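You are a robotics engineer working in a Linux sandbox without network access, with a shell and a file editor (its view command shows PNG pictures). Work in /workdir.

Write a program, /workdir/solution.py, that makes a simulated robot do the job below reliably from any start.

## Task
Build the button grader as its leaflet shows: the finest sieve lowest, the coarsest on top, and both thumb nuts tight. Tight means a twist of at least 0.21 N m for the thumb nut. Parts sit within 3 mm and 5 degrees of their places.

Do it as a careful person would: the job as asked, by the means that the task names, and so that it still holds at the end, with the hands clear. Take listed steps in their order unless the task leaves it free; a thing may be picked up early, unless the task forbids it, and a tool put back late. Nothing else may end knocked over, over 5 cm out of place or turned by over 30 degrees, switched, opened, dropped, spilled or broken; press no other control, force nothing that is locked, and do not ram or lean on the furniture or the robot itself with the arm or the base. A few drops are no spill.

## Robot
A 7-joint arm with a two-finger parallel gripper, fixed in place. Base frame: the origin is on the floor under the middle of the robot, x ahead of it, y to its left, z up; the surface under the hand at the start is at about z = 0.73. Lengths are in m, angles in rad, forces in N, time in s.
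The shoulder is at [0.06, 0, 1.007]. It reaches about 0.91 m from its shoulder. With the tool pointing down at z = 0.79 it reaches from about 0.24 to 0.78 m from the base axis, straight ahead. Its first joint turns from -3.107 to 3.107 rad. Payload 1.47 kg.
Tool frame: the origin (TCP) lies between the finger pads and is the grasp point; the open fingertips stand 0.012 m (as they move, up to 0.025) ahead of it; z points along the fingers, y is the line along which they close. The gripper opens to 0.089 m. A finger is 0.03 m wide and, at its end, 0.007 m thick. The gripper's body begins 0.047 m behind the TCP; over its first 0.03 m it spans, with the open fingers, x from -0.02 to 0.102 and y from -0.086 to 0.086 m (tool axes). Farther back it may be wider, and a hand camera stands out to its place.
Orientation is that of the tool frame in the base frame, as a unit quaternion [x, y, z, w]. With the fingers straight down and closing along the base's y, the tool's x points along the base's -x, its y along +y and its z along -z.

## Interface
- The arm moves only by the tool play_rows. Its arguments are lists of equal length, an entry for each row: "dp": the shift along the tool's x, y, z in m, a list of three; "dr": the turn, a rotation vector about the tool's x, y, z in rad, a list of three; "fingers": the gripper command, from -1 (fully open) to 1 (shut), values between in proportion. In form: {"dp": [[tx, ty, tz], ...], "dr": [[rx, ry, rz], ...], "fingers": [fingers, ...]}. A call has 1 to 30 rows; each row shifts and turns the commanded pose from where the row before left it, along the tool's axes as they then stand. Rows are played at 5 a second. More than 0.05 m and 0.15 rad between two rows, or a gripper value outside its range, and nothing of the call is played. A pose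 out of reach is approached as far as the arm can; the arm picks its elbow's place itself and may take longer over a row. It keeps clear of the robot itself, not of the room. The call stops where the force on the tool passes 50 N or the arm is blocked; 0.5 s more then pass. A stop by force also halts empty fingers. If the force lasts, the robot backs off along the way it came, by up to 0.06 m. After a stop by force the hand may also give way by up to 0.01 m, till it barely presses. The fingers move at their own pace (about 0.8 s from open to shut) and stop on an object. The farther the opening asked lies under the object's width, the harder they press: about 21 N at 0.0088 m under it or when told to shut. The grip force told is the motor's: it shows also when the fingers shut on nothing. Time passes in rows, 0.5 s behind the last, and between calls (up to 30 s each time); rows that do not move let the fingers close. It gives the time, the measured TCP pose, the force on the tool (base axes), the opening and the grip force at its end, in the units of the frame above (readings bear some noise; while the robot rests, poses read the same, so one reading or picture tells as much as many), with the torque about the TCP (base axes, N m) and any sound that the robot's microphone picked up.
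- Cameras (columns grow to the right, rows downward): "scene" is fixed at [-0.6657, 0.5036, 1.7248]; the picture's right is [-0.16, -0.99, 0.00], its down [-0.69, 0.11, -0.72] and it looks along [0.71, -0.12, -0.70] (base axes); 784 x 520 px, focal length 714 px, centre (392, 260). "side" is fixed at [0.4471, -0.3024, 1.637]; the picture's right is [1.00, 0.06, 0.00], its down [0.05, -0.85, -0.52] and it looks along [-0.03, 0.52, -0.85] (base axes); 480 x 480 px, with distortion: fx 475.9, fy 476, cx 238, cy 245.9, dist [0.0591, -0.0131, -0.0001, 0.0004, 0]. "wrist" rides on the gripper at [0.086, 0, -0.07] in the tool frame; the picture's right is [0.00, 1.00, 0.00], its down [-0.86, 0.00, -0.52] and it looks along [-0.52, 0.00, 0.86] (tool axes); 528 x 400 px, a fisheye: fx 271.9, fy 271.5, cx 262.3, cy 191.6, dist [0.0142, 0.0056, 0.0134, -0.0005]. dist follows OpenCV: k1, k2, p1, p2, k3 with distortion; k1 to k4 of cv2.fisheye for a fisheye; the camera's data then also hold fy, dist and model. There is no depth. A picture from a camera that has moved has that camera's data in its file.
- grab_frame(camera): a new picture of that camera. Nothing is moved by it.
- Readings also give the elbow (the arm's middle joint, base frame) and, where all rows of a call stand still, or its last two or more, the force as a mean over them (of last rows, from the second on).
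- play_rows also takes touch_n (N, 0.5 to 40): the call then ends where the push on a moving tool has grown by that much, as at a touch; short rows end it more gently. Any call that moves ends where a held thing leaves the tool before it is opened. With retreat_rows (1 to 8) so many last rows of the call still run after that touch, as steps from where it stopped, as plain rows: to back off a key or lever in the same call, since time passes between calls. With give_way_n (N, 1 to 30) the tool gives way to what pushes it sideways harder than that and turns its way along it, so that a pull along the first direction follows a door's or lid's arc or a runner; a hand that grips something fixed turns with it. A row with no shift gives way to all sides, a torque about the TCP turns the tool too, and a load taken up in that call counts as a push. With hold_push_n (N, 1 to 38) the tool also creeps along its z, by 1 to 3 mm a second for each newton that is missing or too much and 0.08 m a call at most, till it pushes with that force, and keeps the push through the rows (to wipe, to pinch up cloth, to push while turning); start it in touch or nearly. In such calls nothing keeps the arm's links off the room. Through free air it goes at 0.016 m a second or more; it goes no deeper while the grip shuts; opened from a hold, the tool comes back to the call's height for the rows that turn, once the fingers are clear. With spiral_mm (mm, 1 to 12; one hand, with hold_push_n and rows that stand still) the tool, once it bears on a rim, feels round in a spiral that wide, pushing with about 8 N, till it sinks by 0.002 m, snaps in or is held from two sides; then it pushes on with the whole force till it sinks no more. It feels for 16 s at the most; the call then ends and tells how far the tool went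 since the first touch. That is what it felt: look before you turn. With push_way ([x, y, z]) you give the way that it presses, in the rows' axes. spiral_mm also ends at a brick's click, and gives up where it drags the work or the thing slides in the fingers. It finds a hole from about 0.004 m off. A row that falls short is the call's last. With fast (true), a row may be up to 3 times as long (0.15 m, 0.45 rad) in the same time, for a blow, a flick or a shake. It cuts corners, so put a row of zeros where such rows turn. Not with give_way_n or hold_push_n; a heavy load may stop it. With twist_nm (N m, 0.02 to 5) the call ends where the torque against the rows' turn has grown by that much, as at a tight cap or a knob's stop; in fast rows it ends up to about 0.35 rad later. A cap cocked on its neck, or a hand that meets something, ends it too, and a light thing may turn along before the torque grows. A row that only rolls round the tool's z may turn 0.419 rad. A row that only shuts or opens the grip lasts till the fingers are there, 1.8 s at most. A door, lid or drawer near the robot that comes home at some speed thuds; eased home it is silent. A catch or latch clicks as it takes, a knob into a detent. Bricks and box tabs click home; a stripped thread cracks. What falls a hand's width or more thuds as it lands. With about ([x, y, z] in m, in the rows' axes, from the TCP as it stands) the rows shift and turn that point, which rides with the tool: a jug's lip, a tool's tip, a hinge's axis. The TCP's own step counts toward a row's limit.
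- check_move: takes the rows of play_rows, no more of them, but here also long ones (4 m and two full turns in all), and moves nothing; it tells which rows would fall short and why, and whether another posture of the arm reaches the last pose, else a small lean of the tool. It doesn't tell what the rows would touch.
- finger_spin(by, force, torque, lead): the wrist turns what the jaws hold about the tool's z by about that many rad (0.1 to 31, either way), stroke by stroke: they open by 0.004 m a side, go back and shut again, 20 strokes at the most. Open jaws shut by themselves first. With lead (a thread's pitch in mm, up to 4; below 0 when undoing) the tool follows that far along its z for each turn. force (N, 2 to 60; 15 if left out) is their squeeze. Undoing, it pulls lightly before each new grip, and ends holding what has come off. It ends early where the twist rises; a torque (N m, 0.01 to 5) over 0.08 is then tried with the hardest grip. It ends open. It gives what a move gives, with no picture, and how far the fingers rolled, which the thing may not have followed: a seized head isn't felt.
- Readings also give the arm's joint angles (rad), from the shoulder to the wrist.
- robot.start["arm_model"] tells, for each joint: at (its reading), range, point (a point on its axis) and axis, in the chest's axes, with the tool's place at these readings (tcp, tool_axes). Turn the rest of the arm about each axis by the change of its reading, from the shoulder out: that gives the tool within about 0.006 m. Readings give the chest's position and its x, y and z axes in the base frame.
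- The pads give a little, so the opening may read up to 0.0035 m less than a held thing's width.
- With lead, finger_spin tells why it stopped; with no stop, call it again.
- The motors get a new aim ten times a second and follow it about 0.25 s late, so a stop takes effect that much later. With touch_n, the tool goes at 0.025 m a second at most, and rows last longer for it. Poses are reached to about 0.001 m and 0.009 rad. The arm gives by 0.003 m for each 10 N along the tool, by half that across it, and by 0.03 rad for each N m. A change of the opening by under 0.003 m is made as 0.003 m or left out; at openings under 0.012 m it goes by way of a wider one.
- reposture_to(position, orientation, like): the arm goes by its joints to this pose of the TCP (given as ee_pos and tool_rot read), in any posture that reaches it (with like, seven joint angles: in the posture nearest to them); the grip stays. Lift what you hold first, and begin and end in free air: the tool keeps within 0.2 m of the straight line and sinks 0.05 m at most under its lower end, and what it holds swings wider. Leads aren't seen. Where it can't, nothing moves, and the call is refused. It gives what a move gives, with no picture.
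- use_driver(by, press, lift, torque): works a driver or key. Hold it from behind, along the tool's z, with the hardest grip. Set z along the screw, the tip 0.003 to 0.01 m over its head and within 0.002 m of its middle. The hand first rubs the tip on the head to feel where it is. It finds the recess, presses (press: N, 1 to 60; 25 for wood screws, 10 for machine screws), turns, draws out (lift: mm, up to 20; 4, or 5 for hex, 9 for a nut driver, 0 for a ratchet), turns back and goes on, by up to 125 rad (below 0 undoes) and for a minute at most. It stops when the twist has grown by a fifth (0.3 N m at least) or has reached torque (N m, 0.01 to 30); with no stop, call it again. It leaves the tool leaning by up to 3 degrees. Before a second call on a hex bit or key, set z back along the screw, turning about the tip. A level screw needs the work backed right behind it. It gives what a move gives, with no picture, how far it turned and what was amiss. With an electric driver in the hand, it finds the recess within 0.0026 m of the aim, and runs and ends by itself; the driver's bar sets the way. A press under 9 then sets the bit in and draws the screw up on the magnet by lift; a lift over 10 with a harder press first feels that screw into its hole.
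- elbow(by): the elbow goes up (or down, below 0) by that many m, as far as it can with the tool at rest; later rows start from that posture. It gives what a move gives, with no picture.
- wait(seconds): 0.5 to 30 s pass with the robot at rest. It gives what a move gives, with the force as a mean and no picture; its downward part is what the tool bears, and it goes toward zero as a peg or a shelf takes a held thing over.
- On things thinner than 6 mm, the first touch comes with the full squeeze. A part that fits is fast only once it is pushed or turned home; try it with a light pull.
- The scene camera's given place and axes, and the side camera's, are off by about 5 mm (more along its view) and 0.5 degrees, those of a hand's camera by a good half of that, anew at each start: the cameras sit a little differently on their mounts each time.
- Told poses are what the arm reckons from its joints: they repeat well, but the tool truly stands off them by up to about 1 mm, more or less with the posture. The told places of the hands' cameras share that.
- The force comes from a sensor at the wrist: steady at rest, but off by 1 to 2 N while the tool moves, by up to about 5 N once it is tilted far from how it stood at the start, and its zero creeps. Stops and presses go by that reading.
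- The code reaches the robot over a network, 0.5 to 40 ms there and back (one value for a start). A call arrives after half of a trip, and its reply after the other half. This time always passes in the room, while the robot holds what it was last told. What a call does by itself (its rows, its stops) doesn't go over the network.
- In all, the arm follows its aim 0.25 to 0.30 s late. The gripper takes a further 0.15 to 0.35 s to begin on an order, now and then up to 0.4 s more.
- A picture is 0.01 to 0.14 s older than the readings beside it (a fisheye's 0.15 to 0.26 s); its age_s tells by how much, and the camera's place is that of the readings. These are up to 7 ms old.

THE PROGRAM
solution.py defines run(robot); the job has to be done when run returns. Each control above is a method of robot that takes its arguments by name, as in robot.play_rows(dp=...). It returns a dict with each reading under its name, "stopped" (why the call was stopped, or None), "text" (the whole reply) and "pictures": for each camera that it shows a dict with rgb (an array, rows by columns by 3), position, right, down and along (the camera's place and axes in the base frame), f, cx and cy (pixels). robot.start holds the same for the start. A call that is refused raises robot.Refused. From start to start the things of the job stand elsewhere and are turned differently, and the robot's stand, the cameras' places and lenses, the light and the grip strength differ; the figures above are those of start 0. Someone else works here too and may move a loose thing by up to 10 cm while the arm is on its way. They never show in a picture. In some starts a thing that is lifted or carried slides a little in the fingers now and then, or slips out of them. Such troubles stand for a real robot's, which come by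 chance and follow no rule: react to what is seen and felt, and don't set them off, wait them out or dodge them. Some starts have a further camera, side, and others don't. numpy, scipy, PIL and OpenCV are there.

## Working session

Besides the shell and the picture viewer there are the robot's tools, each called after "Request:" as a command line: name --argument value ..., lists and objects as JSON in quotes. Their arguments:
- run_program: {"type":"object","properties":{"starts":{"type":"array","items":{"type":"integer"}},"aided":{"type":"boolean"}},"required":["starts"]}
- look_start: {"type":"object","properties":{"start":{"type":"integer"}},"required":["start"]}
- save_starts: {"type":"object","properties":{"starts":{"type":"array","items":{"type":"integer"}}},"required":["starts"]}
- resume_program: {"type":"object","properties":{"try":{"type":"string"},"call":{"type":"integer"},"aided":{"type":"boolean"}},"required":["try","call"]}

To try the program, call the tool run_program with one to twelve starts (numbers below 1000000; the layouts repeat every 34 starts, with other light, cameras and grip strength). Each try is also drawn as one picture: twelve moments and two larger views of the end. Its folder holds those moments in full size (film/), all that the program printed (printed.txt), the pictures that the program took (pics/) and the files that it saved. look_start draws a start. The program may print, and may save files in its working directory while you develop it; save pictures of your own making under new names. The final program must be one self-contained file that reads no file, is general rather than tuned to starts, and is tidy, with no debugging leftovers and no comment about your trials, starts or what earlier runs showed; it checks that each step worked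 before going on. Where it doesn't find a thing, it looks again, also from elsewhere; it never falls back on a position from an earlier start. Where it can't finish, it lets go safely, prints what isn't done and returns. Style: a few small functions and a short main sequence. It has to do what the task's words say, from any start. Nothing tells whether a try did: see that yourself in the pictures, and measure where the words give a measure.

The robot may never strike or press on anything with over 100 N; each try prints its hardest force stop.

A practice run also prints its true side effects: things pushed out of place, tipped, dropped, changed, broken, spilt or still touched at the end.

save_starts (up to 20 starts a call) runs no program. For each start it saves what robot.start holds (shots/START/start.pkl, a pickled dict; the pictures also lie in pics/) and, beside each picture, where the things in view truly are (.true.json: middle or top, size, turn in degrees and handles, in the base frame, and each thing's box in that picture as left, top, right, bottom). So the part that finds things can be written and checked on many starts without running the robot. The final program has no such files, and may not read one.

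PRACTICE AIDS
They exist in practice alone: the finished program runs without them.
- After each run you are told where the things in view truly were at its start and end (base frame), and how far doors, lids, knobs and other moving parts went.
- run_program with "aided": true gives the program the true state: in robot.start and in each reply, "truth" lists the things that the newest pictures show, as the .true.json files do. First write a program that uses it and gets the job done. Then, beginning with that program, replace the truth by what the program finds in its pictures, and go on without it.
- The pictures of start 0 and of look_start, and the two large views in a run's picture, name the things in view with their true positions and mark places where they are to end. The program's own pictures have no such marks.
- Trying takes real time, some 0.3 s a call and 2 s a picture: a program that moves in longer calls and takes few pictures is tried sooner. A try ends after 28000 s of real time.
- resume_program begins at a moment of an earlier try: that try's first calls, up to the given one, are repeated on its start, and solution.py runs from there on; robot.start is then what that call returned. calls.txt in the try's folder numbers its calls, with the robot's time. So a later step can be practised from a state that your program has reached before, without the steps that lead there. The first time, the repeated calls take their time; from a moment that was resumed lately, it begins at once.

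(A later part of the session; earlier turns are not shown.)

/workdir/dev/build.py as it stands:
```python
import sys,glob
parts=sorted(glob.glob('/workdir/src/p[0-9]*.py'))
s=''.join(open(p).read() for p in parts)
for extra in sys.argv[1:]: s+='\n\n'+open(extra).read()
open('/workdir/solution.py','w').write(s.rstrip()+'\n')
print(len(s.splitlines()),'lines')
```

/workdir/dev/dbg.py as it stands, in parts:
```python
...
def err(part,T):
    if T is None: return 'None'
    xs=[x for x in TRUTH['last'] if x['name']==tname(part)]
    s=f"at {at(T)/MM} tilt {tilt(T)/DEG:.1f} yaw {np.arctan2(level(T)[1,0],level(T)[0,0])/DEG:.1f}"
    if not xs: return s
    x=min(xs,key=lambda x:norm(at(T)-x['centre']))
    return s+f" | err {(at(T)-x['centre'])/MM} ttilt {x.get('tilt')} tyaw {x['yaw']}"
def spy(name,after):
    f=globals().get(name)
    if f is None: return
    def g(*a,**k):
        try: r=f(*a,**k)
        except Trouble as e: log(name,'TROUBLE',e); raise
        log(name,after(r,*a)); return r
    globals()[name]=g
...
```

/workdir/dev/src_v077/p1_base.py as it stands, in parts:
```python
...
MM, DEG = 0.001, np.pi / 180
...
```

Request:
run_program --starts '[13602,13603,13604,13605,13609,13610,13613,13616,13620,13623,13630,13632]'

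```text
start 13602: the program ran to its end; ended at 1174 s after 583 calls; force stops 0; side effects: none; picture: runs/078_start13602/film.png
truly, at the start (base frame, m): catch pan middle [0.832, 0.256, 0.752], turned -106.0 degrees; blue sieve middle [0.229, 0.423, 0.753], turned -122.0 degrees; green sieve middle [0.643, 0.311, 0.753], turned -45.0 degrees; yellow sieve middle [0.286, 0.668, 0.753], turned -45.0 degrees; orange sieve middle [0.503, 0.178, 0.753], turned -126.0 degrees; red sieve middle [0.382, 0.573, 0.753], turned -45.0 degrees; sieve cover middle [0.127, 0.566, 0.753], turned 3.0 degrees; clamp bar middle [0.385, 0.315, 0.758], turned -45.0 degrees; spacer collar middle [0.665, 0.011, 0.747], turned -21.0 degrees; spacer collar middle [0.604, 0.211, 0.747], turned -146.0 degrees; thumb nut middle [0.563, 0.106, 0.749], turned 147.0 degrees; thumb nut middle [0.786, 0.154, 0.749], turned 114.0 degrees
truly, at the end (base frame, m): catch pan middle [0.495, 0.425, 0.769], turned -105.0 degrees; blue sieve middle [0.495, 0.425, 0.79], turned -48.0 degrees; green sieve middle [0.495, 0.425, 0.811], turned -45.0 degrees; yellow sieve middle [0.495, 0.424, 0.832], turned -45.0 degrees; orange sieve middle [0.495, 0.425, 0.853], turned -45.0 degrees; red sieve middle [0.495, 0.425, 0.874], turned -45.0 degrees; sieve cover middle [0.495, 0.425, 0.895], turned -41.0 degrees; clamp bar middle [0.496, 0.424, 0.917], turned -45.0 degrees; spacer collar middle [0.548, 0.372, 0.932], turned 12.0 degrees; spacer collar middle [0.443, 0.477, 0.932], turned -122.0 degrees; thumb nut middle [0.443, 0.477, 0.95], turned 155.0 degrees; thumb nut middle [0.547, 0.372, 0.95], turned 105.0 degrees; grader base middle [0.495, 0.425, 0.846], turned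 -45.0 degrees; grader board middle [0.46, 0.389, 0.74], turned -45.0 degrees; button grader leaflet middle [0.72, 0.589, 0.863], turned -40.0 degrees
catch pan: in place
blue sieve: in place
green sieve: in place
yellow sieve: in place
orange sieve: in place
red sieve: in place
cover: in place
clamp bar: in place
right collar: in place
left collar: in place
right thumb nut: holds 0.35 N m
right thumb nut: in place
left thumb nut: holds 0.39 N m
left thumb nut: in place
The grader is built.

start 13603: the program ran to its end; ended at 1250 s after 629 calls; force stops 0; side effects: none; picture: runs/078_start13603/film.png
truly, at the start (base frame, m): catch pan middle [0.781, 0.164, 0.752], turned -100.0 degrees; blue sieve middle [0.234, 0.333, 0.753], turned 131.0 degrees; green sieve middle [0.608, 0.205, 0.753], turned -45.0 degrees; yellow sieve middle [0.251, 0.562, 0.753], turned -45.0 degrees; orange sieve middle [0.506, 0.103, 0.753], turned -45.0 degrees; red sieve middle [0.346, 0.467, 0.753], turned -45.0 degrees; sieve cover middle [0.126, 0.427, 0.753], turned 78.0 degrees; clamp bar middle [0.35, 0.209, 0.758], turned -45.0 degrees; spacer collar middle [0.689, 0.074, 0.747], turned 87.0 degrees; spacer collar middle [0.772, -0.006, 0.738], turned -167.0 degrees; thumb nut middle [0.583, -0.015, 0.749], turned -98.0 degrees; thumb nut middle [0.738, 0.049, 0.749], turned 119.0 degrees; grader board middle [0.424, 0.283, 0.74], turned -45.0 degrees; grader base middle [0.46, 0.318, 0.846], turned -45.0 degrees
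truly, at the end (base frame, m): catch pan middle [0.46, 0.318, 0.769], turned -102.0 degrees; blue sieve middle [0.46, 0.318, 0.79], turned -45.0 degrees; green sieve middle [0.46, 0.319, 0.811], turned -44.0 degrees; yellow sieve middle [0.46, 0.318, 0.832], turned -45.0 degrees; orange sieve middle [0.461, 0.319, 0.853], turned -45.0 degrees; red sieve middle [0.46, 0.318, 0.874], turned -45.0 degrees; sieve cover middle [0.46, 0.319, 0.895], turned 47.0 degrees; clamp bar middle [0.46, 0.318, 0.917], turned -45.0 degrees; spacer collar middle [0.512, 0.266, 0.932], turned 117.0 degrees; spacer collar middle [0.407, 0.37, 0.932], turned -86.0 degrees; thumb nut middle [0.512, 0.266, 0.95], turned -94.0 degrees; thumb nut middle [0.407, 0.371, 0.95], turned 167.0 degrees; grader base middle [0.46, 0.318, 0.846], turned -45.0 degrees; grader board middle [0.424, 0.283, 0.74], turned -45.0 degrees; button grader leaflet middle [0.608, 0.548, 0.863], turned -36.0 degrees
catch pan: in place
blue sieve: in place
green sieve: in place
yellow sieve: in place
orange sieve: in place
red sieve: in place
cover: in place
clamp bar: in place
right collar: in place
left collar: in place
right thumb nut: holds 0.39 N m
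right thumb nut: in place
left thumb nut: stopped in row 6: the held thing left the tool; the commanded pose is now the measured one
left thumb nut: holds 0.37 N m
left thumb nut: in place
The grader is built.

start 13604: the program ran to its end; ended at 1318 s after 638 calls; force stops 0; side effects: none; picture: runs/078_start13604/film.png
truly, at the start (base frame, m): catch pan middle [0.751, 0.197, 0.751], turned -157.0 degrees; blue sieve middle [0.155, 0.346, 0.753], turned 85.0 degrees; green sieve middle [0.573, 0.24, 0.753], turned -45.0 degrees; yellow sieve middle [0.216, 0.598, 0.753], turned -45.0 degrees; orange sieve middle [0.47, 0.138, 0.753], turned -45.0 degrees; red sieve middle [0.311, 0.502, 0.753], turned -45.0 degrees; sieve cover middle [0.113, 0.495, 0.753], turned -45.0 degrees; clamp bar middle [0.315, 0.244, 0.758], turned -45.0 degrees; spacer collar middle [0.528, 0.072, 0.747], turned -36.0 degrees; spacer collar middle [0.623, 0.026, 0.747], turned -118.0 degrees; thumb nut middle [0.586, -0.004, 0.749], turned -141.0 degrees; thumb nut middle [0.58, -0.073, 0.749], turned 109.0 degrees; grader base middle [0.424, 0.354, 0.846], turned -45.0 degrees; grader board middle [0.389, 0.318, 0.74], turned -45.0 degrees
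truly, at the end (base frame, m): catch pan middle [0.425, 0.354, 0.769], turned -174.0 degrees; blue sieve middle [0.425, 0.354, 0.79], turned -46.0 degrees; green sieve middle [0.425, 0.354, 0.811], turned -45.0 degrees; yellow sieve middle [0.425, 0.354, 0.832], turned -45.0 degrees; orange sieve middle [0.425, 0.354, 0.853], turned -45.0 degrees; red sieve middle [0.424, 0.354, 0.874], turned -45.0 degrees; sieve cover middle [0.424, 0.354, 0.895], turned -89.0 degrees; clamp bar middle [0.424, 0.354, 0.917], turned -45.0 degrees; spacer collar middle [0.372, 0.405, 0.932], turned 4.0 degrees; spacer collar middle [0.476, 0.3, 0.932], turned -120.0 degrees; thumb nut middle [0.372, 0.406, 0.95], turned -123.0 degrees; thumb nut middle [0.476, 0.301, 0.95], turned 127.0 degrees; grader base middle [0.424, 0.353, 0.846], turned -45.0 degrees; grader board middle [0.389, 0.318, 0.74], turned -45.0 degrees; button grader leaflet middle [0.55, 0.596, 0.863], turned -47.0 degrees
catch pan: in place
blue sieve: in place
green sieve: in place
yellow sieve: in place
orange sieve: in place
red sieve: in place
cover: in place
clamp bar: in place
right collar: in place
left collar: in place
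right thumb nut: holds 0.38 N m
right thumb nut: in place
left thumb nut: stopped in row 5: the held thing left the tool; the commanded pose is now the measured one
left thumb nut: holds 0.37 N m
left thumb nut: in place
The grader is built.

start 13605: the program ran to its end; ended at 1262 s after 617 calls; force stops 0; side effects: none; picture: runs/078_start13605/film.png
truly, at the start (base frame, m): catch pan middle [0.576, -0.396, 0.753], turned 15.0 degrees; blue sieve middle [0.35, 0.12, 0.753], turned 82.0 degrees; green sieve middle [0.525, -0.235, 0.753], turned -90.0 degrees; yellow sieve middle [0.525, 0.27, 0.753], turned -90.0 degrees; orange sieve middle [0.364, -0.244, 0.753], turned -169.0 degrees; red sieve middle [0.525, 0.135, 0.753], turned -90.0 degrees; sieve cover middle [0.38, 0.27, 0.753], turned -90.0 degrees; clamp bar middle [0.345, -0.05, 0.758], turned -90.0 degrees; spacer collar middle [0.377, -0.455, 0.747], turned -150.0 degrees; spacer collar middle [0.469, -0.493, 0.738], turned -154.0 degrees; thumb nut middle [0.31, -0.457, 0.749], turned 92.0 degrees; thumb nut middle [0.427, -0.393, 0.749], turned -175.0 degrees
truly, at the end (base frame, m): catch pan middle [0.501, -0.049, 0.769], turned 136.0 degrees; blue sieve middle [0.5, -0.05, 0.79], turned -90.0 degrees; green sieve middle [0.5, -0.05, 0.811], turned -90.0 degrees; yellow sieve middle [0.5, -0.049, 0.832], turned -91.0 degrees; orange sieve middle [0.501, -0.05, 0.853], turned -90.0 degrees; red sieve middle [0.501, -0.05, 0.874], turned -90.0 degrees; sieve cover middle [0.5, -0.05, 0.895], turned -136.0 degrees; clamp bar middle [0.501, -0.05, 0.917], turned -90.0 degrees; spacer collar middle [0.5, -0.123, 0.932], turned -101.0 degrees; spacer collar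 middle [0.501, 0.024, 0.932], turned -66.0 degrees; thumb nut middle [0.5, -0.123, 0.95], turned 111.0 degrees; thumb nut middle [0.501, 0.025, 0.95], turned -157.0 degrees; grader base middle [0.5, -0.049, 0.846], turned -90.0 degrees; grader board middle [0.45, -0.05, 0.74], turned -90.0 degrees; button grader leaflet middle [0.779, -0.029, 0.863], turned -74.0 degrees
catch pan: in place
blue sieve: in place
green sieve: in place
yellow sieve: in place
orange sieve: in place
red sieve: in place
cover: in place
clamp bar: in place
right collar: in place
left collar: in place
right thumb nut: holds 0.28 N m
right thumb nut: in place
left thumb nut: holds 0.28 N m
left thumb nut: in place
The grader is built.

start 13609: the program ran to its end; ended at 1210 s after 644 calls; force stops 0; side effects: none; picture: runs/078_start13609/film.png
truly, at the start (base frame, m): catch pan middle [0.704, 0.188, 0.753], turned 108.0 degrees; blue sieve middle [0.144, 0.433, 0.753], turned 56.0 degrees; green sieve middle [0.537, 0.276, 0.753], turned -45.0 degrees; yellow sieve middle [0.18, 0.633, 0.753], turned -45.0 degrees; orange sieve middle [0.464, 0.185, 0.753], turned -44.0 degrees; red sieve middle [0.276, 0.537, 0.753], turned -45.0 degrees; sieve cover middle [0.027, 0.509, 0.753], turned 64.0 degrees; clamp bar middle [0.279, 0.279, 0.758], turned -45.0 degrees; spacer collar middle [0.409, 0.08, 0.747], turned -45.0 degrees; spacer collar middle [0.626, 0.299, 0.747], turned -15.0 degrees; thumb nut middle [0.558, -0.05, 0.742], turned 119.0 degrees; thumb nut middle [0.455, 0.052, 0.749], turned 155.0 degrees; grader board middle [0.354, 0.354, 0.74], turned -45.0 degrees; grader base middle [0.389, 0.389, 0.846], turned -45.0 degrees
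truly, at the end (base frame, m): catch pan middle [0.388, 0.389, 0.769], turned 48.0 degrees; blue sieve middle [0.389, 0.389, 0.79], turned -45.0 degrees; green sieve middle [0.389, 0.389, 0.811], turned -45.0 degrees; yellow sieve middle [0.389, 0.39, 0.832], turned -45.0 degrees; orange sieve middle [0.389, 0.389, 0.853], turned -45.0 degrees; red sieve middle [0.388, 0.389, 0.874], turned -45.0 degrees; sieve cover middle [0.389, 0.389, 0.895], turned 18.0 degrees; clamp bar middle [0.389, 0.389, 0.917], turned -45.0 degrees; spacer collar middle [0.336, 0.441, 0.932], turned 12.0 degrees; spacer collar middle [0.441, 0.336, 0.932], turned 5.0 degrees; thumb nut middle [0.441, 0.336, 0.95], turned 139.0 degrees; thumb nut middle [0.336, 0.441, 0.95], turned -167.0 degrees; grader base middle [0.389, 0.389, 0.846], turned -45.0 degrees; grader board middle [0.353, 0.353, 0.74], turned -45.0 degrees; button grader leaflet middle [0.526, 0.624, 0.863], turned -46.0 degrees
catch pan: in place
blue sieve: in place
green sieve: in place
yellow sieve: in place
orange sieve: in place
red sieve: in place
cover: in place
clamp bar: in place
right collar: in place
left collar: in place
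right thumb nut: holds 0.38 N m
right thumb nut: in place
left thumb nut: holds 0.37 N m
left thumb nut: in place
The grader is built.

start 13610: the program ran to its end; ended at 1220 s after 619 calls; force stops 0; side effects: none; picture: runs/078_start13610/film.png
truly, at the start (base frame, m): catch pan middle [0.556, -0.512, 0.753], turned 98.0 degrees; blue sieve middle [0.403, 0.069, 0.753], turned -173.0 degrees; green sieve middle [0.525, -0.285, 0.753], turned -90.0 degrees; yellow sieve middle [0.525, 0.22, 0.753], turned -90.0 degrees; orange sieve middle [0.38, -0.285, 0.753], turned -90.0 degrees; red sieve middle [0.525, 0.085, 0.753], turned -90.0 degrees; sieve cover middle [0.331, 0.271, 0.753], turned 173.0 degrees; clamp bar middle [0.345, -0.1, 0.758], turned -90.0 degrees; spacer collar middle [0.318, -0.528, 0.743], turned -142.0 degrees; spacer collar middle [0.323, -0.361, 0.747], turned 172.0 degrees; thumb nut middle [0.446, -0.371, 0.749], turned -176.0 degrees; thumb nut middle [0.368, -0.508, 0.749], turned -56.0 degrees; grader base middle [0.5, -0.1, 0.846], turned -90.0 degrees; grader board middle [0.45, -0.1, 0.74], turned -90.0 degrees
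truly, at the end (base frame, m): catch pan middle [0.5, -0.099, 0.769], turned 69.0 degrees; blue sieve middle [0.5, -0.1, 0.79], turned -89.0 degrees; green sieve middle [0.5, -0.1, 0.811], turned -90.0 degrees; yellow sieve middle [0.5, -0.1, 0.832], turned -90.0 degrees; orange sieve middle [0.5, -0.1, 0.853], turned -90.0 degrees; red sieve middle [0.501, -0.1, 0.874], turned -90.0 degrees; sieve cover middle [0.501, -0.101, 0.895], turned 111.0 degrees; clamp bar middle [0.5, -0.1, 0.917], turned -90.0 degrees; spacer collar middle [0.5, -0.026, 0.932], turned 13.0 degrees; spacer collar middle [0.5, -0.173, 0.932], turned -158.0 degrees; thumb nut middle [0.5, -0.026, 0.95], turned -157.0 degrees; thumb nut middle [0.5, -0.174, 0.95], turned -90.0 degrees; grader base middle [0.5, -0.1, 0.846], turned -90.0 degrees; grader board middle [0.45, -0.1, 0.74], turned -90.0 degrees; button grader leaflet middle [0.755, -0.159, 0.863], turned -92.0 degrees
catch pan: in place
blue sieve: in place
green sieve: in place
yellow sieve: in place
orange sieve: in place
red sieve: in place
cover: in place
clamp bar: in place
right collar: in place
left collar: in place
right thumb nut: holds 0.39 N m
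right thumb nut: in place
left thumb nut: holds 0.39 N m
left thumb nut: in place
The grader is built.

start 13613: the program ran to its end; ended at 1218 s after 608 calls; force stops 0; side effects: none; picture: runs/078_start13613/film.png
truly, at the start (base frame, m): catch pan middle [0.154, -0.69, 0.753], turned -137.0 degrees; blue sieve middle [0.364, -0.173, 0.753], turned -135.0 degrees; green sieve middle [0.205, -0.537, 0.753], turned -135.0 degrees; yellow sieve middle [0.526, -0.12, 0.753], turned 35.0 degrees; orange sieve middle [0.102, -0.435, 0.753], turned -135.0 degrees; red sieve middle [0.467, -0.276, 0.753], turned -135.0 degrees; sieve cover middle [0.41, -0.031, 0.753], turned -110.0 degrees; clamp bar middle [0.209, -0.279, 0.758], turned -135.0 degrees; spacer collar middle [0.015, -0.663, 0.747], turned 81.0 degrees; spacer collar middle [-0.003, -0.56, 0.747], turned 135.0 degrees; thumb nut middle [-0.026, -0.455, 0.749], turned -65.0 degrees; thumb nut middle [-0.074, -0.528, 0.749], turned -85.0 degrees
truly, at the end (base frame, m): catch pan middle [0.318, -0.389, 0.769], turned -19.0 degrees; blue sieve middle [0.318, -0.389, 0.79], turned -135.0 degrees; green sieve middle [0.319, -0.39, 0.811], turned -135.0 degrees; yellow sieve middle [0.318, -0.389, 0.832], turned -135.0 degrees; orange sieve middle [0.318, -0.389, 0.853], turned -135.0 degrees; red sieve middle [0.318, -0.388, 0.874], turned -135.0 degrees; sieve cover middle [0.318, -0.389, 0.895], turned -169.0 degrees; clamp bar middle [0.317, -0.389, 0.917], turned -135.0 degrees; spacer collar middle [0.265, -0.441, 0.932], turned 110.0 degrees; spacer collar middle [0.37, -0.336, 0.932], turned -178.0 degrees; thumb nut middle [0.265, -0.441, 0.95], turned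 -45.0 degrees; thumb nut middle [0.37, -0.337, 0.95], turned -51.0 degrees; grader base middle [0.318, -0.389, 0.846], turned -135.0 degrees; grader board middle [0.283, -0.354, 0.74], turned -135.0 degrees; button grader leaflet middle [0.47, -0.57, 0.863], turned -138.0 degrees
catch pan: in place
blue sieve: in place
green sieve: in place
yellow sieve: in place
orange sieve: in place
red sieve: in place
cover: in place
clamp bar: in place
right collar: in place
left collar: in place
right thumb nut: holds 0.37 N m
right thumb nut: in place
left thumb nut: holds 0.37 N m
left thumb nut: in place
The grader is built.

start 13616: the program ran to its end; ended at 1227 s after 618 calls; force stops 0; side effects: none; picture: runs/078_start13616/film.png
truly, at the start (base frame, m): catch pan middle [0.647, -0.509, 0.753], turned 116.0 degrees; blue sieve middle [0.378, 0.039, 0.753], turned 167.0 degrees; green sieve middle [0.575, -0.335, 0.753], turned -90.0 degrees; yellow sieve middle [0.575, 0.17, 0.753], turned -90.0 degrees; orange sieve middle [0.43, -0.335, 0.753], turned -90.0 degrees; red sieve middle [0.575, 0.035, 0.753], turned -90.0 degrees; sieve cover middle [0.408, 0.186, 0.753], turned 54.0 degrees; clamp bar middle [0.395, -0.15, 0.758], turned -90.0 degrees; spacer collar middle [0.361, -0.582, 0.742], turned 108.0 degrees; spacer collar middle [0.409, -0.593, 0.738], turned 166.0 degrees; thumb nut middle [0.543, -0.495, 0.749], turned 32.0 degrees; thumb nut middle [0.478, -0.519, 0.749], turned -101.0 degrees; grader base middle [0.55, -0.15, 0.846], turned -90.0 degrees; grader board middle [0.5, -0.15, 0.74], turned -90.0 degrees
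truly, at the end (base frame, m): catch pan middle [0.551, -0.151, 0.769], turned 115.0 degrees; blue sieve middle [0.551, -0.15, 0.79], turned -88.0 degrees; green sieve middle [0.551, -0.15, 0.811], turned -90.0 degrees; yellow sieve middle [0.551, -0.15, 0.832], turned -89.0 degrees; orange sieve middle [0.551, -0.15, 0.853], turned -90.0 degrees; red sieve middle [0.55, -0.15, 0.874], turned -90.0 degrees; sieve cover middle [0.549, -0.15, 0.895], turned 9.0 degrees; clamp bar middle [0.55, -0.15, 0.917], turned -90.0 degrees; spacer collar middle [0.55, -0.076, 0.932], turned 178.0 degrees; spacer collar middle [0.55, -0.224, 0.932], turned -163.0 degrees; thumb nut middle [0.55, -0.076, 0.95], turned 38.0 degrees; thumb nut middle [0.55, -0.224, 0.95], turned -110.0 degrees; grader base middle [0.55, -0.15, 0.846], turned -90.0 degrees; grader board middle [0.5, -0.15, 0.74], turned -90.0 degrees; button grader leaflet middle [0.808, -0.201, 0.863], turned -99.0 degrees
catch pan: in place
blue sieve: in place
green sieve: in place
yellow sieve: in place
orange sieve: in place
red sieve: in place
cover: in place
clamp bar: in place
right collar: in place
left collar: in place
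right thumb nut: holds 0.42 N m
right thumb nut: in place
left thumb nut: holds 0.45 N m
left thumb nut: in place
The grader is built.

start 13620: the program ran to its end; ended at 1263 s after 651 calls; force stops 0; side effects: none; picture: runs/078_start13620/film.png
truly, at the start (base frame, m): catch pan middle [0.565, -0.401, 0.753], turned 75.0 degrees; blue sieve middle [0.43, 0.135, 0.753], turned -90.0 degrees; green sieve middle [0.575, -0.235, 0.753], turned -90.0 degrees; yellow sieve middle [0.487, 0.271, 0.753], turned -177.0 degrees; orange sieve middle [0.386, -0.246, 0.753], turned 158.0 degrees; red sieve middle [0.575, 0.135, 0.753], turned -90.0 degrees; sieve cover middle [0.364, 0.255, 0.753], turned -1.0 degrees; clamp bar middle [0.395, -0.05, 0.758], turned -90.0 degrees; spacer collar middle [0.682, -0.388, 0.741], turned 88.0 degrees; spacer collar middle [0.378, -0.416, 0.747], turned -6.0 degrees; thumb nut middle [0.447, -0.346, 0.749], turned 155.0 degrees; thumb nut middle [0.41, -0.498, 0.74], turned -151.0 degrees; grader base middle [0.55, -0.05, 0.846], turned -90.0 degrees; grader board middle [0.5, -0.05, 0.74], turned -90.0 degrees; button grader leaflet middle [0.789, -0.13, 0.863], turned -88.0 degrees
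truly, at the end (base frame, m): catch pan middle [0.551, -0.05, 0.769], turned 31.0 degrees; blue sieve middle [0.551, -0.05, 0.79], turned -90.0 degrees; green sieve middle [0.551, -0.049, 0.811], turned -89.0 degrees; yellow sieve middle [0.551, -0.049, 0.832], turned -90.0 degrees; orange sieve middle [0.55, -0.049, 0.853], turned -90.0 degrees; red sieve middle [0.549, -0.049, 0.874], turned -91.0 degrees; sieve cover middle [0.55, -0.05, 0.895], turned -46.0 degrees; clamp bar middle [0.55, -0.05, 0.917], turned -90.0 degrees; spacer collar middle [0.55, -0.124, 0.932], turned -89.0 degrees; spacer collar middle [0.55, 0.024, 0.932], turned 57.0 degrees; thumb nut middle [0.55, 0.024, 0.95], turned 173.0 degrees; thumb nut middle [0.55, -0.124, 0.95], turned -100.0 degrees; grader base middle [0.55, -0.05, 0.846], turned -90.0 degrees; grader board middle [0.5, -0.05, 0.74], turned -90.0 degrees; button grader leaflet middle [0.789, -0.13, 0.863], turned -88.0 degrees
catch pan: in place
blue sieve: in place
green sieve: in place
yellow sieve: in place
orange sieve: in place
red sieve: in place
cover: in place
clamp bar: in place
right collar: in place
left collar: in place
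right thumb nut: holds 0.40 N m
right thumb nut: in place
left thumb nut: holds 0.37 N m
left thumb nut: in place
Stopped, as the stack still leans. Not done: a straight stack

start 13623: the program ran to its end; ended at 1549 s after 813 calls; force stops 0; side effects: none; picture: runs/078_start13623/film.png
truly, at the start (base frame, m): catch pan middle [0.721, 0.204, 0.753], turned -40.0 degrees; blue sieve middle [0.173, 0.506, 0.753], turned -45.0 degrees; green sieve middle [0.537, 0.346, 0.753], turned -45.0 degrees; yellow sieve middle [0.18, 0.704, 0.753], turned -45.0 degrees; orange sieve middle [0.435, 0.244, 0.753], turned -45.0 degrees; red sieve middle [0.276, 0.608, 0.753], turned -45.0 degrees; sieve cover middle [-0.006, 0.567, 0.753], turned 18.0 degrees; clamp bar middle [0.279, 0.35, 0.758], turned -45.0 degrees; spacer collar middle [0.61, 0.161, 0.747], turned 50.0 degrees; spacer collar middle [0.675, 0.36, 0.738], turned -145.0 degrees; thumb nut middle [0.628, 0.089, 0.743], turned -70.0 degrees; thumb nut middle [0.707, 0.312, 0.742], turned 124.0 degrees; grader board middle [0.354, 0.424, 0.74], turned -45.0 degrees
truly, at the end (base frame, m): catch pan middle [0.389, 0.46, 0.769], turned -101.0 degrees; blue sieve middle [0.389, 0.46, 0.79], turned -46.0 degrees; green sieve middle [0.389, 0.46, 0.811], turned -46.0 degrees; yellow sieve middle [0.39, 0.46, 0.832], turned -45.0 degrees; orange sieve middle [0.389, 0.46, 0.853], turned -45.0 degrees; red sieve middle [0.389, 0.46, 0.874], turned -45.0 degrees; sieve cover middle [0.389, 0.46, 0.895], turned -12.0 degrees; clamp bar middle [0.389, 0.46, 0.917], turned -45.0 degrees; spacer collar middle [0.337, 0.512, 0.932], turned 109.0 degrees; spacer collar middle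 [0.441, 0.407, 0.932], turned -142.0 degrees; thumb nut middle [0.441, 0.407, 0.95], turned -17.0 degrees; thumb nut middle [0.337, 0.512, 0.95], turned 128.0 degrees; grader base middle [0.389, 0.46, 0.846], turned -45.0 degrees; grader board middle [0.354, 0.424, 0.74], turned -45.0 degrees; button grader leaflet middle [0.464, 0.724, 0.863], turned -47.0 degrees
catch pan: in place
blue sieve: in place
green sieve: in place
yellow sieve: in place
orange sieve: in place
red sieve: in place
cover: in place
clamp bar: in place
right collar: in place
left collar: in place
right thumb nut: no free way
right thumb nut: no free way
right thumb nut: no free way
right thumb nut: no free way
right thumb nut: no free way
right thumb nut: no free way
right thumb nut: no free way
right thumb nut: holds 0.35 N m
right thumb nut: in place
left thumb nut: holds 0.37 N m
left thumb nut: in place
The grader is built.

start 13630: the program ran to its end; ended at 1329 s after 655 calls; force stops 0; side effects: none; picture: runs/078_start13630/film.png
truly, at the start (base frame, m): catch pan middle [0.848, 0.1, 0.753], turned -31.0 degrees; blue sieve middle [0.313, 0.383, 0.753], turned 126.0 degrees; green sieve middle [0.714, 0.24, 0.753], turned -45.0 degrees; yellow sieve middle [0.357, 0.598, 0.753], turned -45.0 degrees; orange sieve middle [0.583, 0.093, 0.753], turned -125.0 degrees; red sieve middle [0.453, 0.502, 0.753], turned -45.0 degrees; sieve cover middle [0.182, 0.474, 0.753], turned 135.0 degrees; clamp bar middle [0.456, 0.244, 0.758], turned -45.0 degrees; spacer collar middle [0.861, 0.211, 0.747], turned -128.0 degrees; spacer collar middle [0.683, 0.161, 0.747], turned -156.0 degrees; thumb nut middle [0.711, 0.116, 0.749], turned 168.0 degrees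; thumb nut middle [0.645, -0.004, 0.749], turned 64.0 degrees; grader board middle [0.53, 0.318, 0.74], turned -45.0 degrees
truly, at the end (base frame, m): catch pan middle [0.566, 0.354, 0.769], turned -17.0 degrees; blue sieve middle [0.566, 0.354, 0.79], turned -45.0 degrees; green sieve middle [0.565, 0.354, 0.811], turned -47.0 degrees; yellow sieve middle [0.566, 0.353, 0.832], turned -45.0 degrees; orange sieve middle [0.566, 0.353, 0.853], turned -45.0 degrees; red sieve middle [0.565, 0.353, 0.874], turned -45.0 degrees; sieve cover middle [0.566, 0.352, 0.895], turned 90.0 degrees; clamp bar middle [0.566, 0.354, 0.917], turned -45.0 degrees; spacer collar middle [0.618, 0.301, 0.932], turned -69.0 degrees; spacer collar middle [0.513, 0.405, 0.932], turned -81.0 degrees; thumb nut middle [0.514, 0.406, 0.95], turned 166.0 degrees; thumb nut middle [0.618, 0.301, 0.95], turned 64.0 degrees; grader base middle [0.566, 0.353, 0.846], turned -45.0 degrees; grader board middle [0.53, 0.318, 0.74], turned -45.0 degrees; button grader leaflet middle [0.768, 0.493, 0.863], turned -43.0 degrees
catch pan: in place
blue sieve: in place
green sieve: in place
yellow sieve: in place
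orange sieve: in place
red sieve: in place
cover: in place
clamp bar: in place
right collar: in place
left collar: in place
right thumb nut: it isn't where it was seen; looking again
right thumb nut: holds 0.36 N m
right thumb nut: in place
left thumb nut: holds 0.37 N m
left thumb nut: in place
The grader is built.

start 13632: the program ran to its end; ended at 1336 s after 695 calls; force stops 0; side effects: none; picture: runs/078_start13632/film.png
truly, at the start (base frame, m): catch pan middle [0.625, 0.096, 0.753], turned 150.0 degrees; blue sieve middle [0.168, 0.363, 0.753], turned 37.0 degrees; green sieve middle [0.573, 0.24, 0.753], turned -45.0 degrees; yellow sieve middle [0.216, 0.598, 0.753], turned -45.0 degrees; orange sieve middle [0.474, 0.168, 0.753], turned 55.0 degrees; red sieve middle [0.311, 0.502, 0.753], turned -45.0 degrees; sieve cover middle [0.071, 0.467, 0.753], turned -90.0 degrees; clamp bar middle [0.315, 0.244, 0.758], turned -45.0 degrees; spacer collar middle [0.738, 0.041, 0.741], turned 47.0 degrees; spacer collar middle [0.477, 0.016, 0.747], turned 98.0 degrees; thumb nut middle [0.541, 0.019, 0.749], turned -132.0 degrees; thumb nut middle [0.581, -0.083, 0.749], turned -79.0 degrees; grader base middle [0.424, 0.354, 0.846], turned -45.0 degrees; grader board middle [0.389, 0.318, 0.74], turned -45.0 degrees
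truly, at the end (base frame, m): catch pan middle [0.425, 0.354, 0.769], turned -91.0 degrees; blue sieve middle [0.425, 0.354, 0.79], turned -45.0 degrees; green sieve middle [0.425, 0.353, 0.811], turned -45.0 degrees; yellow sieve middle [0.425, 0.352, 0.832], turned -45.0 degrees; orange sieve middle [0.424, 0.353, 0.853], turned -46.0 degrees; red sieve middle [0.424, 0.353, 0.874], turned -46.0 degrees; sieve cover middle [0.425, 0.353, 0.895], turned -135.0 degrees; clamp bar middle [0.425, 0.353, 0.917], turned 135.0 degrees; spacer collar middle [0.476, 0.3, 0.932], turned 150.0 degrees; spacer collar middle [0.372, 0.405, 0.932], turned 146.0 degrees; thumb nut middle [0.372, 0.406, 0.95], turned -103.0 degrees; thumb nut middle [0.476, 0.301, 0.95], turned -62.0 degrees; grader base middle [0.424, 0.353, 0.846], turned -45.0 degrees; grader board middle [0.389, 0.318, 0.74], turned -45.0 degrees; button grader leaflet middle [0.596, 0.529, 0.863], turned -45.0 degrees
catch pan: in place
blue sieve: in place
green sieve: in place
yellow sieve: the fingers didn't get it
yellow sieve: in place
orange sieve: in place
red sieve: in place
cover: in place
clamp bar: in place
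right collar: in place
left collar: in place
right thumb nut: holds 0.44 N m
right thumb nut: in place
left thumb nut: holds 0.39 N m
left thumb nut: in place
The grader is built.
```

```bash
cd /workdir; cp -r src dev/src_v078; cp solution.py dev/solution_v078.py; cat dev/dbg.py dev/mkres.py; grep -v play_rows runs/078_start13623/calls.txt | awk '$1>360 && $1<640 {printf "%s:%s ", $1, substr($4,1,5)}'; echo; tail -42 runs/078_start13620/calls.txt | awk '{printf "%s:%s:%s ", $1,$2, substr($4,1,5)}'; ls runs/078_start13620/pics/*.png | tail -6
```

```text
import pickle,time,sys,traceback,builtins
np.set_printoptions(suppress=True,linewidth=220,precision=1)
SHOTS=[]; TAG=['']; TRUTH={'last':[]}; CALLS=[0]; BENCH=[None]; T0=time.process_time()
def vec(T): return np.r_[at(T)/MM,Rotation.from_matrix(T[:3,:3]).as_rotvec()/DEG]
def log(*a):
    with open('log.txt','a') as f: builtins.print(f"[c{CALLS[0]} p{len(SHOTS)} cpu{time.process_time()-T0:.0f}]",*a,file=f)
def print(*a):
    log('PRINT',*a)
    if 'in place' not in str(a[0]): builtins.print(*a)
def _picture(self):
    g=self.robot.grab_frame(camera='wrist'); g['tag']=TAG[0] or sys._getframe(1).f_code.co_name; g['state']={k:v for k,v in self.state.items() if k not in('pictures','truth')}
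    g['fix']=Picture.correction; g['balance']=Picture.balance; b=BENCH[0]
    if b: g['world']={'things':[(t.name,t.pose,t.placed) for t in [b.base,b.board,b.leaflet,*b.rests,*b.parts]],'held':b.held.name if b.held else None,'grip':b.grip}
    with open('shots.pkl','ab') as f: pickle.dump(g,f)
    SHOTS.append(g['tag'])
    p=Picture(g['pictures']['wrist'],self.hand,self.opening); p.truth=g.get('truth',[]); p.number=len(SHOTS)-1; TRUTH['last']=p.truth
    return p
Arm.picture=_picture
class Spy:
    def __init__(s,r): s.r=r; s.start=r.start; s.Refused=r.Refused
    def __getattr__(s,n):
        f=getattr(s.r,n)
        def g(**k):
            o=f(**k); CALLS[0]+=1
            if n=='check_move':
                if o.get('would fall short'): log('  short',str(o.get('would fall short'))[:150])
            elif n!='grab_frame' and (o.get('stopped') or k.get('touch_n',6)!=6 or 'hold_push_n' in k or n!='play_rows' or 'twist_nm' in k):
                log('  ',n[:4],k.get('touch_n',''),'stop:',str(o.get('stopped')).replace('the force on the tool changed by as much as was asked','TOUCH').split('; the commanded')[0].replace('stopped in ',''),'pos',np.array(o['ee_pos'])/MM,'F',np.array(o['ft_force']),'Mz %.3f'%o['moment'][2],'w %.1f'%(o['width']/MM),'t',o['time_s'],o.get('sound',''))
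            return o
        return g
def tname(p): return {'cover':'sieve cover','base':'grader base'}.get(p.name,'spacer collar' if p.shape is COLLAR else 'thumb nut' if p.shape is NUT else p.name)
def err(part,T):
    if T is None: return 'None'
    xs=[x for x in TRUTH['last'] if x['name']==tname(part)]
    s=f"at {at(T)/MM} tilt {tilt(T)/DEG:.1f} yaw {np.arctan2(level(T)[1,0],level(T)[0,0])/DEG:.1f}"
    if not xs: return s
    x=min(xs,key=lambda x:norm(at(T)-x['centre']))
    return s+f" | err {(at(T)-x['centre'])/MM} ttilt {x.get('tilt')} tyaw {x['yaw']}"
def spy(name,after):
    f=globals().get(name)
    if f is None: return
    def g(*a,**k):
        try: r=f(*a,**k)
        except Trouble as e: log(name,'TROUBLE',e); raise
        log(name,after(r,*a)); return r
    globals()[name]=g
def _held(b): return f"{b.held.name} {err(b.held,b.arm.hand@inv(b.grip))} part-in-hand {vec(pose(at(inv(b.grip))))[:3]} lean {180-tilt(b.grip)/DEG:.1f} w {b.arm.opening/MM:.1f}"
def _off(b,p):
    return '' if p.pose is None else vec(inv(b.base.pose@p.seat)@p.pose)
spy('calibrate',lambda r,b:f"fix {vec(Picture.correction)} leaflet {b.leaflet.pose is not None}")
spy('survey',lambda r,b,*a:'\n'+'\n'.join(f"      {p.name} {err(p,p.pose)}" for p in b.parts if not p.placed))
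spy('examine',lambda r,b,p,*a:f"{p.name} {err(p,p.pose)}")
spy('close_on',lambda r,b,*a:_held(b)+f" hand lean {180-tilt(b.arm.hand)/DEG:.0f}")
spy('measure_grip',lambda r,b,*a:_held(b))
spy('find_grader',lambda r,b,*a:err(b.base,b.base.pose))
spy('confirm',lambda r,b,p,*a:f"{p.name} {r} off {_off(b,p)} {err(p,p.pose)}")
spy('set_down',lambda r,*a:''); spy('lower',lambda r,*a:''); spy('tighten',lambda r,*a:''); spy('recover',lambda r,*a:'')
spy('label_turn',lambda r,*a:r)
_q=quality
def quality(shape,colour,*a,**k):
    r=_q(shape,colour,*a,**k); log('     q',sys._getframe(1).f_code.co_name,colour,'%.2f'%r); return r
_Bench=Bench
def Bench(robot): BENCH[0]=_Bench(robot); return BENCH[0]
_run=run
def run(robot):
    try: _run(Spy(robot))
    except Exception: log(traceback.format_exc()); builtins.print(traceback.format_exc()[-900:])
    b=BENCH[0]; builtins.print('placed',sum(p.placed for p in b.parts),'calls',CALLS[0],'pics',len(SHOTS),'cpu %.0f'%(time.process_time()-T0),'t',b.arm.state['time_s'])
"""mkres.py body.py RUN:PIC ... : solution.py that restores the bench as it was at that picture and runs body(bench)."""
import sys,subprocess,re
from tv import *
body=sys.argv[1]; L=lambda T:None if T is None else np.array(T).tolist(); C=[]
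for a in sys.argv[2:]:
    run,k=a.split(':'); s=shots(run)[int(k)]; w=s['world']
    C.append(dict(ee=L(s['state']['ee_pos']),fix=L(s['fix']),bal=L(s['balance']),things=[(n,L(T),pl) for n,T,pl in w['things']],held=w['held'],grip=L(w['grip']),fingers=1-s['state']['width']/.0444))
    grabs=[l.split()[0] for l in open(f'/workdir/runs/{run}/calls.txt') if 'grab_frame' in l]
    print(run,'call',grabs[int(k)])
open('res_tmp.py','w').write(f'''
CASES={C!r}
def restored(robot):
    c=min(CASES,key=lambda c:norm(np.subtract(c['ee'],robot.start['ee_pos'])))
    b=Bench(robot); Picture.correction=np.array(c['fix']); Picture.balance=np.float32(c['bal']); b.arm.fingers=float(np.clip(c['fingers'],-1,1))
    for t,(n,T,pl) in zip([b.base,b.board,b.leaflet,*b.rests,*b.parts],c['things']):
        t.pose,t.placed=None if T is None else np.array(T),pl
        if n==c['held']: b.held=t; b.arm.fingers=1.0; b.grip=np.array(c['grip'])
    return b
'''+open(body).read()+'''
def run(robot): body(restored(robot))
''')
subprocess.run(['python','build.py','res_tmp.py','dbg.py'])
361:grab_ 362:repos 363:check 365:grab_ 366:repos 367:check 369:grab_ 370:check 372:grab_ 373:repos 374:check 376:grab_ 377:repos 378:check 380:grab_ 384:check 386:grab_ 387:check 389:grab_ 390:check 392:grab_ 393:repos 394:check 396:grab_ 397:repos 398:check 400:grab_ 401:check 403:grab_ 407:check 409:grab_ 410:check 412:grab_ 413:repos 414:check 416:grab_ 417:check 419:grab_ 420:repos 421:check 424:grab_ 425:repos 426:check 428:grab_ 432:check 434:grab_ 435:check 437:grab_ 438:check 440:grab_ 441:repos 442:check 444:grab_ 445:repos 446:check 448:grab_ 449:check 451:grab_ 455:check 457:grab_ 458:check 460:grab_ 461:repos 462:check 464:grab_ 465:check 467:grab_ 468:check 470:grab_ 471:check 473:grab_ 477:check 479:grab_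 480:check 482:grab_ 483:repos 484:check 486:grab_ 487:check 489:grab_ 490:check 492:grab_ 493:check 495:grab_ 499:check 501:grab_ 502:check 504:grab_ 505:check 507:grab_ 508:repos 509:check 511:grab_ 512:repos 513:check 515:grab_ 516:check 518:grab_ 520:check 522:grab_ 528:grab_ 529:check 531:grab_ 546:finge 549:finge 553:finge 558:finge 561:finge 567:finge 570:finge 573:finge 576:finge 618:finge 
610:1202.1:play_ 611:1202.8:play_ 612:1203.6:play_ 613:1204.3:play_ 614:1205.1:play_ 615:1205.8:play_ 616:1206.6:play_ 617:1207.4:play_ 618:1209.2:play_ 619:1210.3:play_ 620:1211.7:play_ 621:1211.7:grab_ 622:1214.2:play_ 623:1214.3:check 624:1218.9:play_ 625:1218.9:grab_ 626:1223.9:play_ 627:1225.4:play_ 628:1226.8:play_ 629:1228.5:play_ 630:1228.6:check 631:1229.7:play_ 632:1229.8:grab_ 633:1234.9:play_ 634:1236.4:play_ 635:1237.8:play_ 636:1239.3:play_ 637:1239.4:check 638:1240.5:play_ 639:1240.5:grab_ 640:1245.4:play_ 641:1247.2:play_ 642:1248.5:play_ 643:1250.3:play_ 644:1250.3:check 645:1251.5:play_ 646:1251.5:grab_ 647:1256.6:play_ 648:1258.3:play_ 649:1259.7:play_ 650:1261.5:play_ 651:1263.2:play_ runs/078_start13620/pics/574_wrist.png
runs/078_start13620/pics/675_wrist.png
runs/078_start13620/pics/679_wrist.png
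runs/078_start13620/pics/686_wrist.png
runs/078_start13620/pics/693_wrist.png
runs/078_start13620/pics/701_wrist.png
```

View /workdir/runs/078_start13623/film.png

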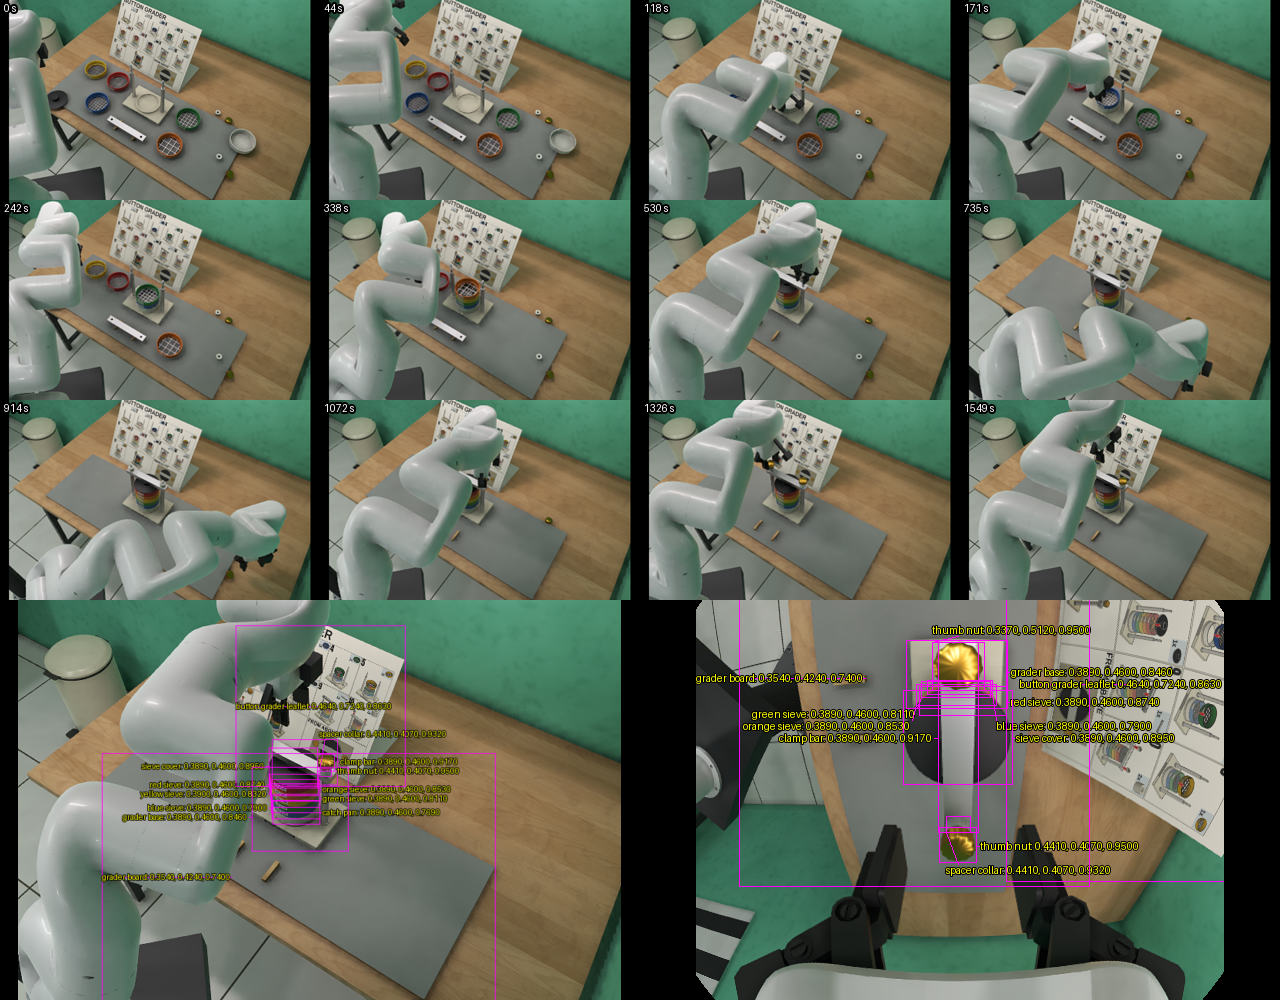

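```bash
cd /workdir/dev; cat > dbg2.py <<'EOF'
spy('lean_of_stack',lambda r,b,c:f"{r/MM} cover {err(c,c.pose)}")
spy('plan_grasp',lambda r,b,p:f"{p.name} {len(r)} options")
EOF
python build.py dbg.py dbg2.py; cat lg.sh; cat tv.py | head -40
```

```text
1408 lines
#!/bin/bash
# lg.sh RUN [pattern-from] : condensed log
grep -v "find_grader\|label_turn\|recover\|in place\|     q " /workdir/runs/$1/log.txt | sed 's/  */ /g; s/\[ /[/g' | cut -c1-${W:-190} | awk -v p="${2:-.}" '$0~p{f=1} f' | head -${N:-70}
import sys,pickle,time,glob,json
exec(open('/workdir/src/p1_base.py').read()); exec(open('/workdir/src/p2_vision.py').read())
from mont import mont
np.set_printoptions(suppress=True,linewidth=220,precision=2)
def handpose(st): return pose(st['ee_pos'],Rotation.from_quat(st['tool_rot']).as_rotvec())
def shots(run):
    out=[]
    with open(f'/workdir/runs/{run}/shots.pkl','rb') as f:
        while True:
            try: x=pickle.load(f)
            except EOFError: return out
            out+= x if isinstance(x,list) else [x]
def load(run):
    out=[]
    for s in shots(run):
        if 'wrist' not in s['pictures']: continue
        p=Picture(s['pictures']['wrist'],handpose(s['state']),s['state']['width']); p.tag=s.get('tag'); p.truth=s.get('truth',[]); p.raw=s; out.append(p)
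    return out
def tpose(x): return pose(x['centre'],Z*x['yaw']*DEG)
def draw(p,items,c=None,half=60,zoom=4,screens=()):
    im=np.clip(p.lens['rgb'][:,:,::-1]*1.25,0,255).astype(np.uint8); o=np.zeros(2)
    im=(im*(0.6+0.4*p.free[...,None])).astype(np.uint8)
    if c is not None:
        o=np.round(p.project(np.array([c]))[0])-half; M=np.float32([[1,0,-o[0]],[0,1,-o[1]]]); im=cv2.warpAffine(im,M,(2*half,2*half))
    im=cv2.resize(im,None,fx=zoom,fy=zoom,interpolation=cv2.INTER_CUBIC)
    for shape,T in items:
        _,uv,n,l=(a[0] for a in p.trace(shape,T[None],screens))
        for q,k in zip(uv[l>0],n[l>0]):
            q=(q-o+.5)*zoom-.5; t=k[::-1]*[1,-1]*2
            cv2.line(im,tuple(np.int32((q-t)*16)),tuple(np.int32((q+t)*16)),(255,0,255),1,cv2.LINE_AA,4)
    return im
def vec(T): return np.r_[at(T)/MM,Rotation.from_matrix(T[:3,:3]).as_rotvec()/DEG]
RUNS=['010_start%d'%s for s in (22,26,23,24,10,13)]
FLAT=np.array([15*MM,15*MM,0,0,0,8*DEG])
def find_truth(P,name):
    for p in P:
        for x in p.truth:
            if x['name']==name: return x
def calib(P,cal=None):
    Picture.correction=np.eye(4)
```

Request:
run_program --starts '[13623,13620]' --aided true

```text
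start 13623: the program ran to its end; ended at 1075 s after 628 calls; force stops 0; side effects: none; picture: runs/079_start13623/film.png
truly, at the start (base frame, m): catch pan middle [0.721, 0.204, 0.753], turned -40.0 degrees; blue sieve middle [0.173, 0.506, 0.753], turned -45.0 degrees; green sieve middle [0.537, 0.346, 0.753], turned -45.0 degrees; yellow sieve middle [0.18, 0.704, 0.753], turned -45.0 degrees; orange sieve middle [0.435, 0.244, 0.753], turned -45.0 degrees; red sieve middle [0.276, 0.608, 0.753], turned -45.0 degrees; sieve cover middle [-0.006, 0.567, 0.753], turned 18.0 degrees; clamp bar middle [0.279, 0.35, 0.758], turned -45.0 degrees; spacer collar middle [0.61, 0.161, 0.747], turned 50.0 degrees; spacer collar middle [0.675, 0.36, 0.738], turned -145.0 degrees; thumb nut middle [0.628, 0.089, 0.743], turned -70.0 degrees; thumb nut middle [0.707, 0.312, 0.742], turned 124.0 degrees; grader board middle [0.354, 0.424, 0.74], turned -45.0 degrees
truly, at the end (base frame, m): catch pan middle [0.388, 0.46, 0.769], turned -100.0 degrees; blue sieve middle [0.389, 0.46, 0.79], turned -45.0 degrees; green sieve middle [0.389, 0.46, 0.811], turned -45.0 degrees; yellow sieve middle [0.389, 0.461, 0.832], turned -45.0 degrees; orange sieve middle [0.389, 0.46, 0.853], turned -45.0 degrees; red sieve middle [0.389, 0.46, 0.874], turned -44.0 degrees; sieve cover middle [0.389, 0.46, 0.895], turned -12.0 degrees; clamp bar middle [0.389, 0.46, 0.917], turned -45.0 degrees; spacer collar middle [0.336, 0.512, 0.932], turned 108.0 degrees; spacer collar middle [0.441, 0.407, 0.932], turned -144.0 degrees; thumb nut middle [0.628, 0.088, 0.743], turned -69.0 degrees; thumb nut middle [0.707, 0.312, 0.742], turned 124.0 degrees
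right thumb nut: no free way
right thumb nut: no free way
right thumb nut: no free way
right thumb nut: no free way
right thumb nut: no free way
right thumb nut: no free way
right thumb nut: no free way
right thumb nut: no free way
right thumb nut: no free way
right thumb nut: no free way
right thumb nut: no free way
right thumb nut: no free way
Stopped, as it can't be brought to its seat. Not done: right thumb nut, left thumb nut
placed 10 calls 628 pics 147 cpu 207 t 1074.7

start 13620: the program ran to its end; ended at 1269 s after 666 calls; force stops 0; side effects: none; picture: runs/079_start13620/film.png
truly, at the start (base frame, m): catch pan middle [0.565, -0.401, 0.753], turned 75.0 degrees; blue sieve middle [0.43, 0.135, 0.753], turned -90.0 degrees; green sieve middle [0.575, -0.235, 0.753], turned -90.0 degrees; yellow sieve middle [0.487, 0.271, 0.753], turned -177.0 degrees; orange sieve middle [0.386, -0.246, 0.753], turned 158.0 degrees; red sieve middle [0.575, 0.135, 0.753], turned -90.0 degrees; sieve cover middle [0.364, 0.255, 0.753], turned -1.0 degrees; clamp bar middle [0.395, -0.05, 0.758], turned -90.0 degrees; spacer collar middle [0.682, -0.388, 0.741], turned 88.0 degrees; spacer collar middle [0.378, -0.416, 0.747], turned -6.0 degrees; thumb nut middle [0.447, -0.346, 0.749], turned 155.0 degrees; thumb nut middle [0.41, -0.498, 0.74], turned -151.0 degrees; grader base middle [0.55, -0.05, 0.846], turned -90.0 degrees; grader board middle [0.5, -0.05, 0.74], turned -90.0 degrees; button grader leaflet middle [0.789, -0.13, 0.863], turned -88.0 degrees
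truly, at the end (base frame, m): catch pan middle [0.551, -0.05, 0.769], turned 16.0 degrees; blue sieve middle [0.551, -0.05, 0.79], turned -90.0 degrees; green sieve middle [0.551, -0.05, 0.811], turned -89.0 degrees; yellow sieve middle [0.551, -0.05, 0.832], turned -90.0 degrees; orange sieve middle [0.551, -0.05, 0.853], turned -90.0 degrees; red sieve middle [0.55, -0.049, 0.874], turned -90.0 degrees; sieve cover middle [0.551, -0.049, 0.895], turned -45.0 degrees; clamp bar middle [0.551, -0.05, 0.917], turned -90.0 degrees; spacer collar middle [0.55, -0.124, 0.932], turned -76.0 degrees; spacer collar middle [0.55, 0.024, 0.932], turned 56.0 degrees; thumb nut middle [0.55, 0.024, 0.95], turned 173.0 degrees; thumb nut middle [0.55, -0.124, 0.95], turned -100.0 degrees; grader base middle [0.55, -0.05, 0.846], turned -90.0 degrees; grader board middle [0.5, -0.05, 0.74], turned -90.0 degrees; button grader leaflet middle [0.789, -0.13, 0.863], turned -88.0 degrees
catch pan: the fingers didn't get it
right thumb nut: holds 0.43 N m
left thumb nut: holds 0.39 N m
The grader is built.
placed 12 calls 666 pics 107 cpu 111 t 1269.0
```

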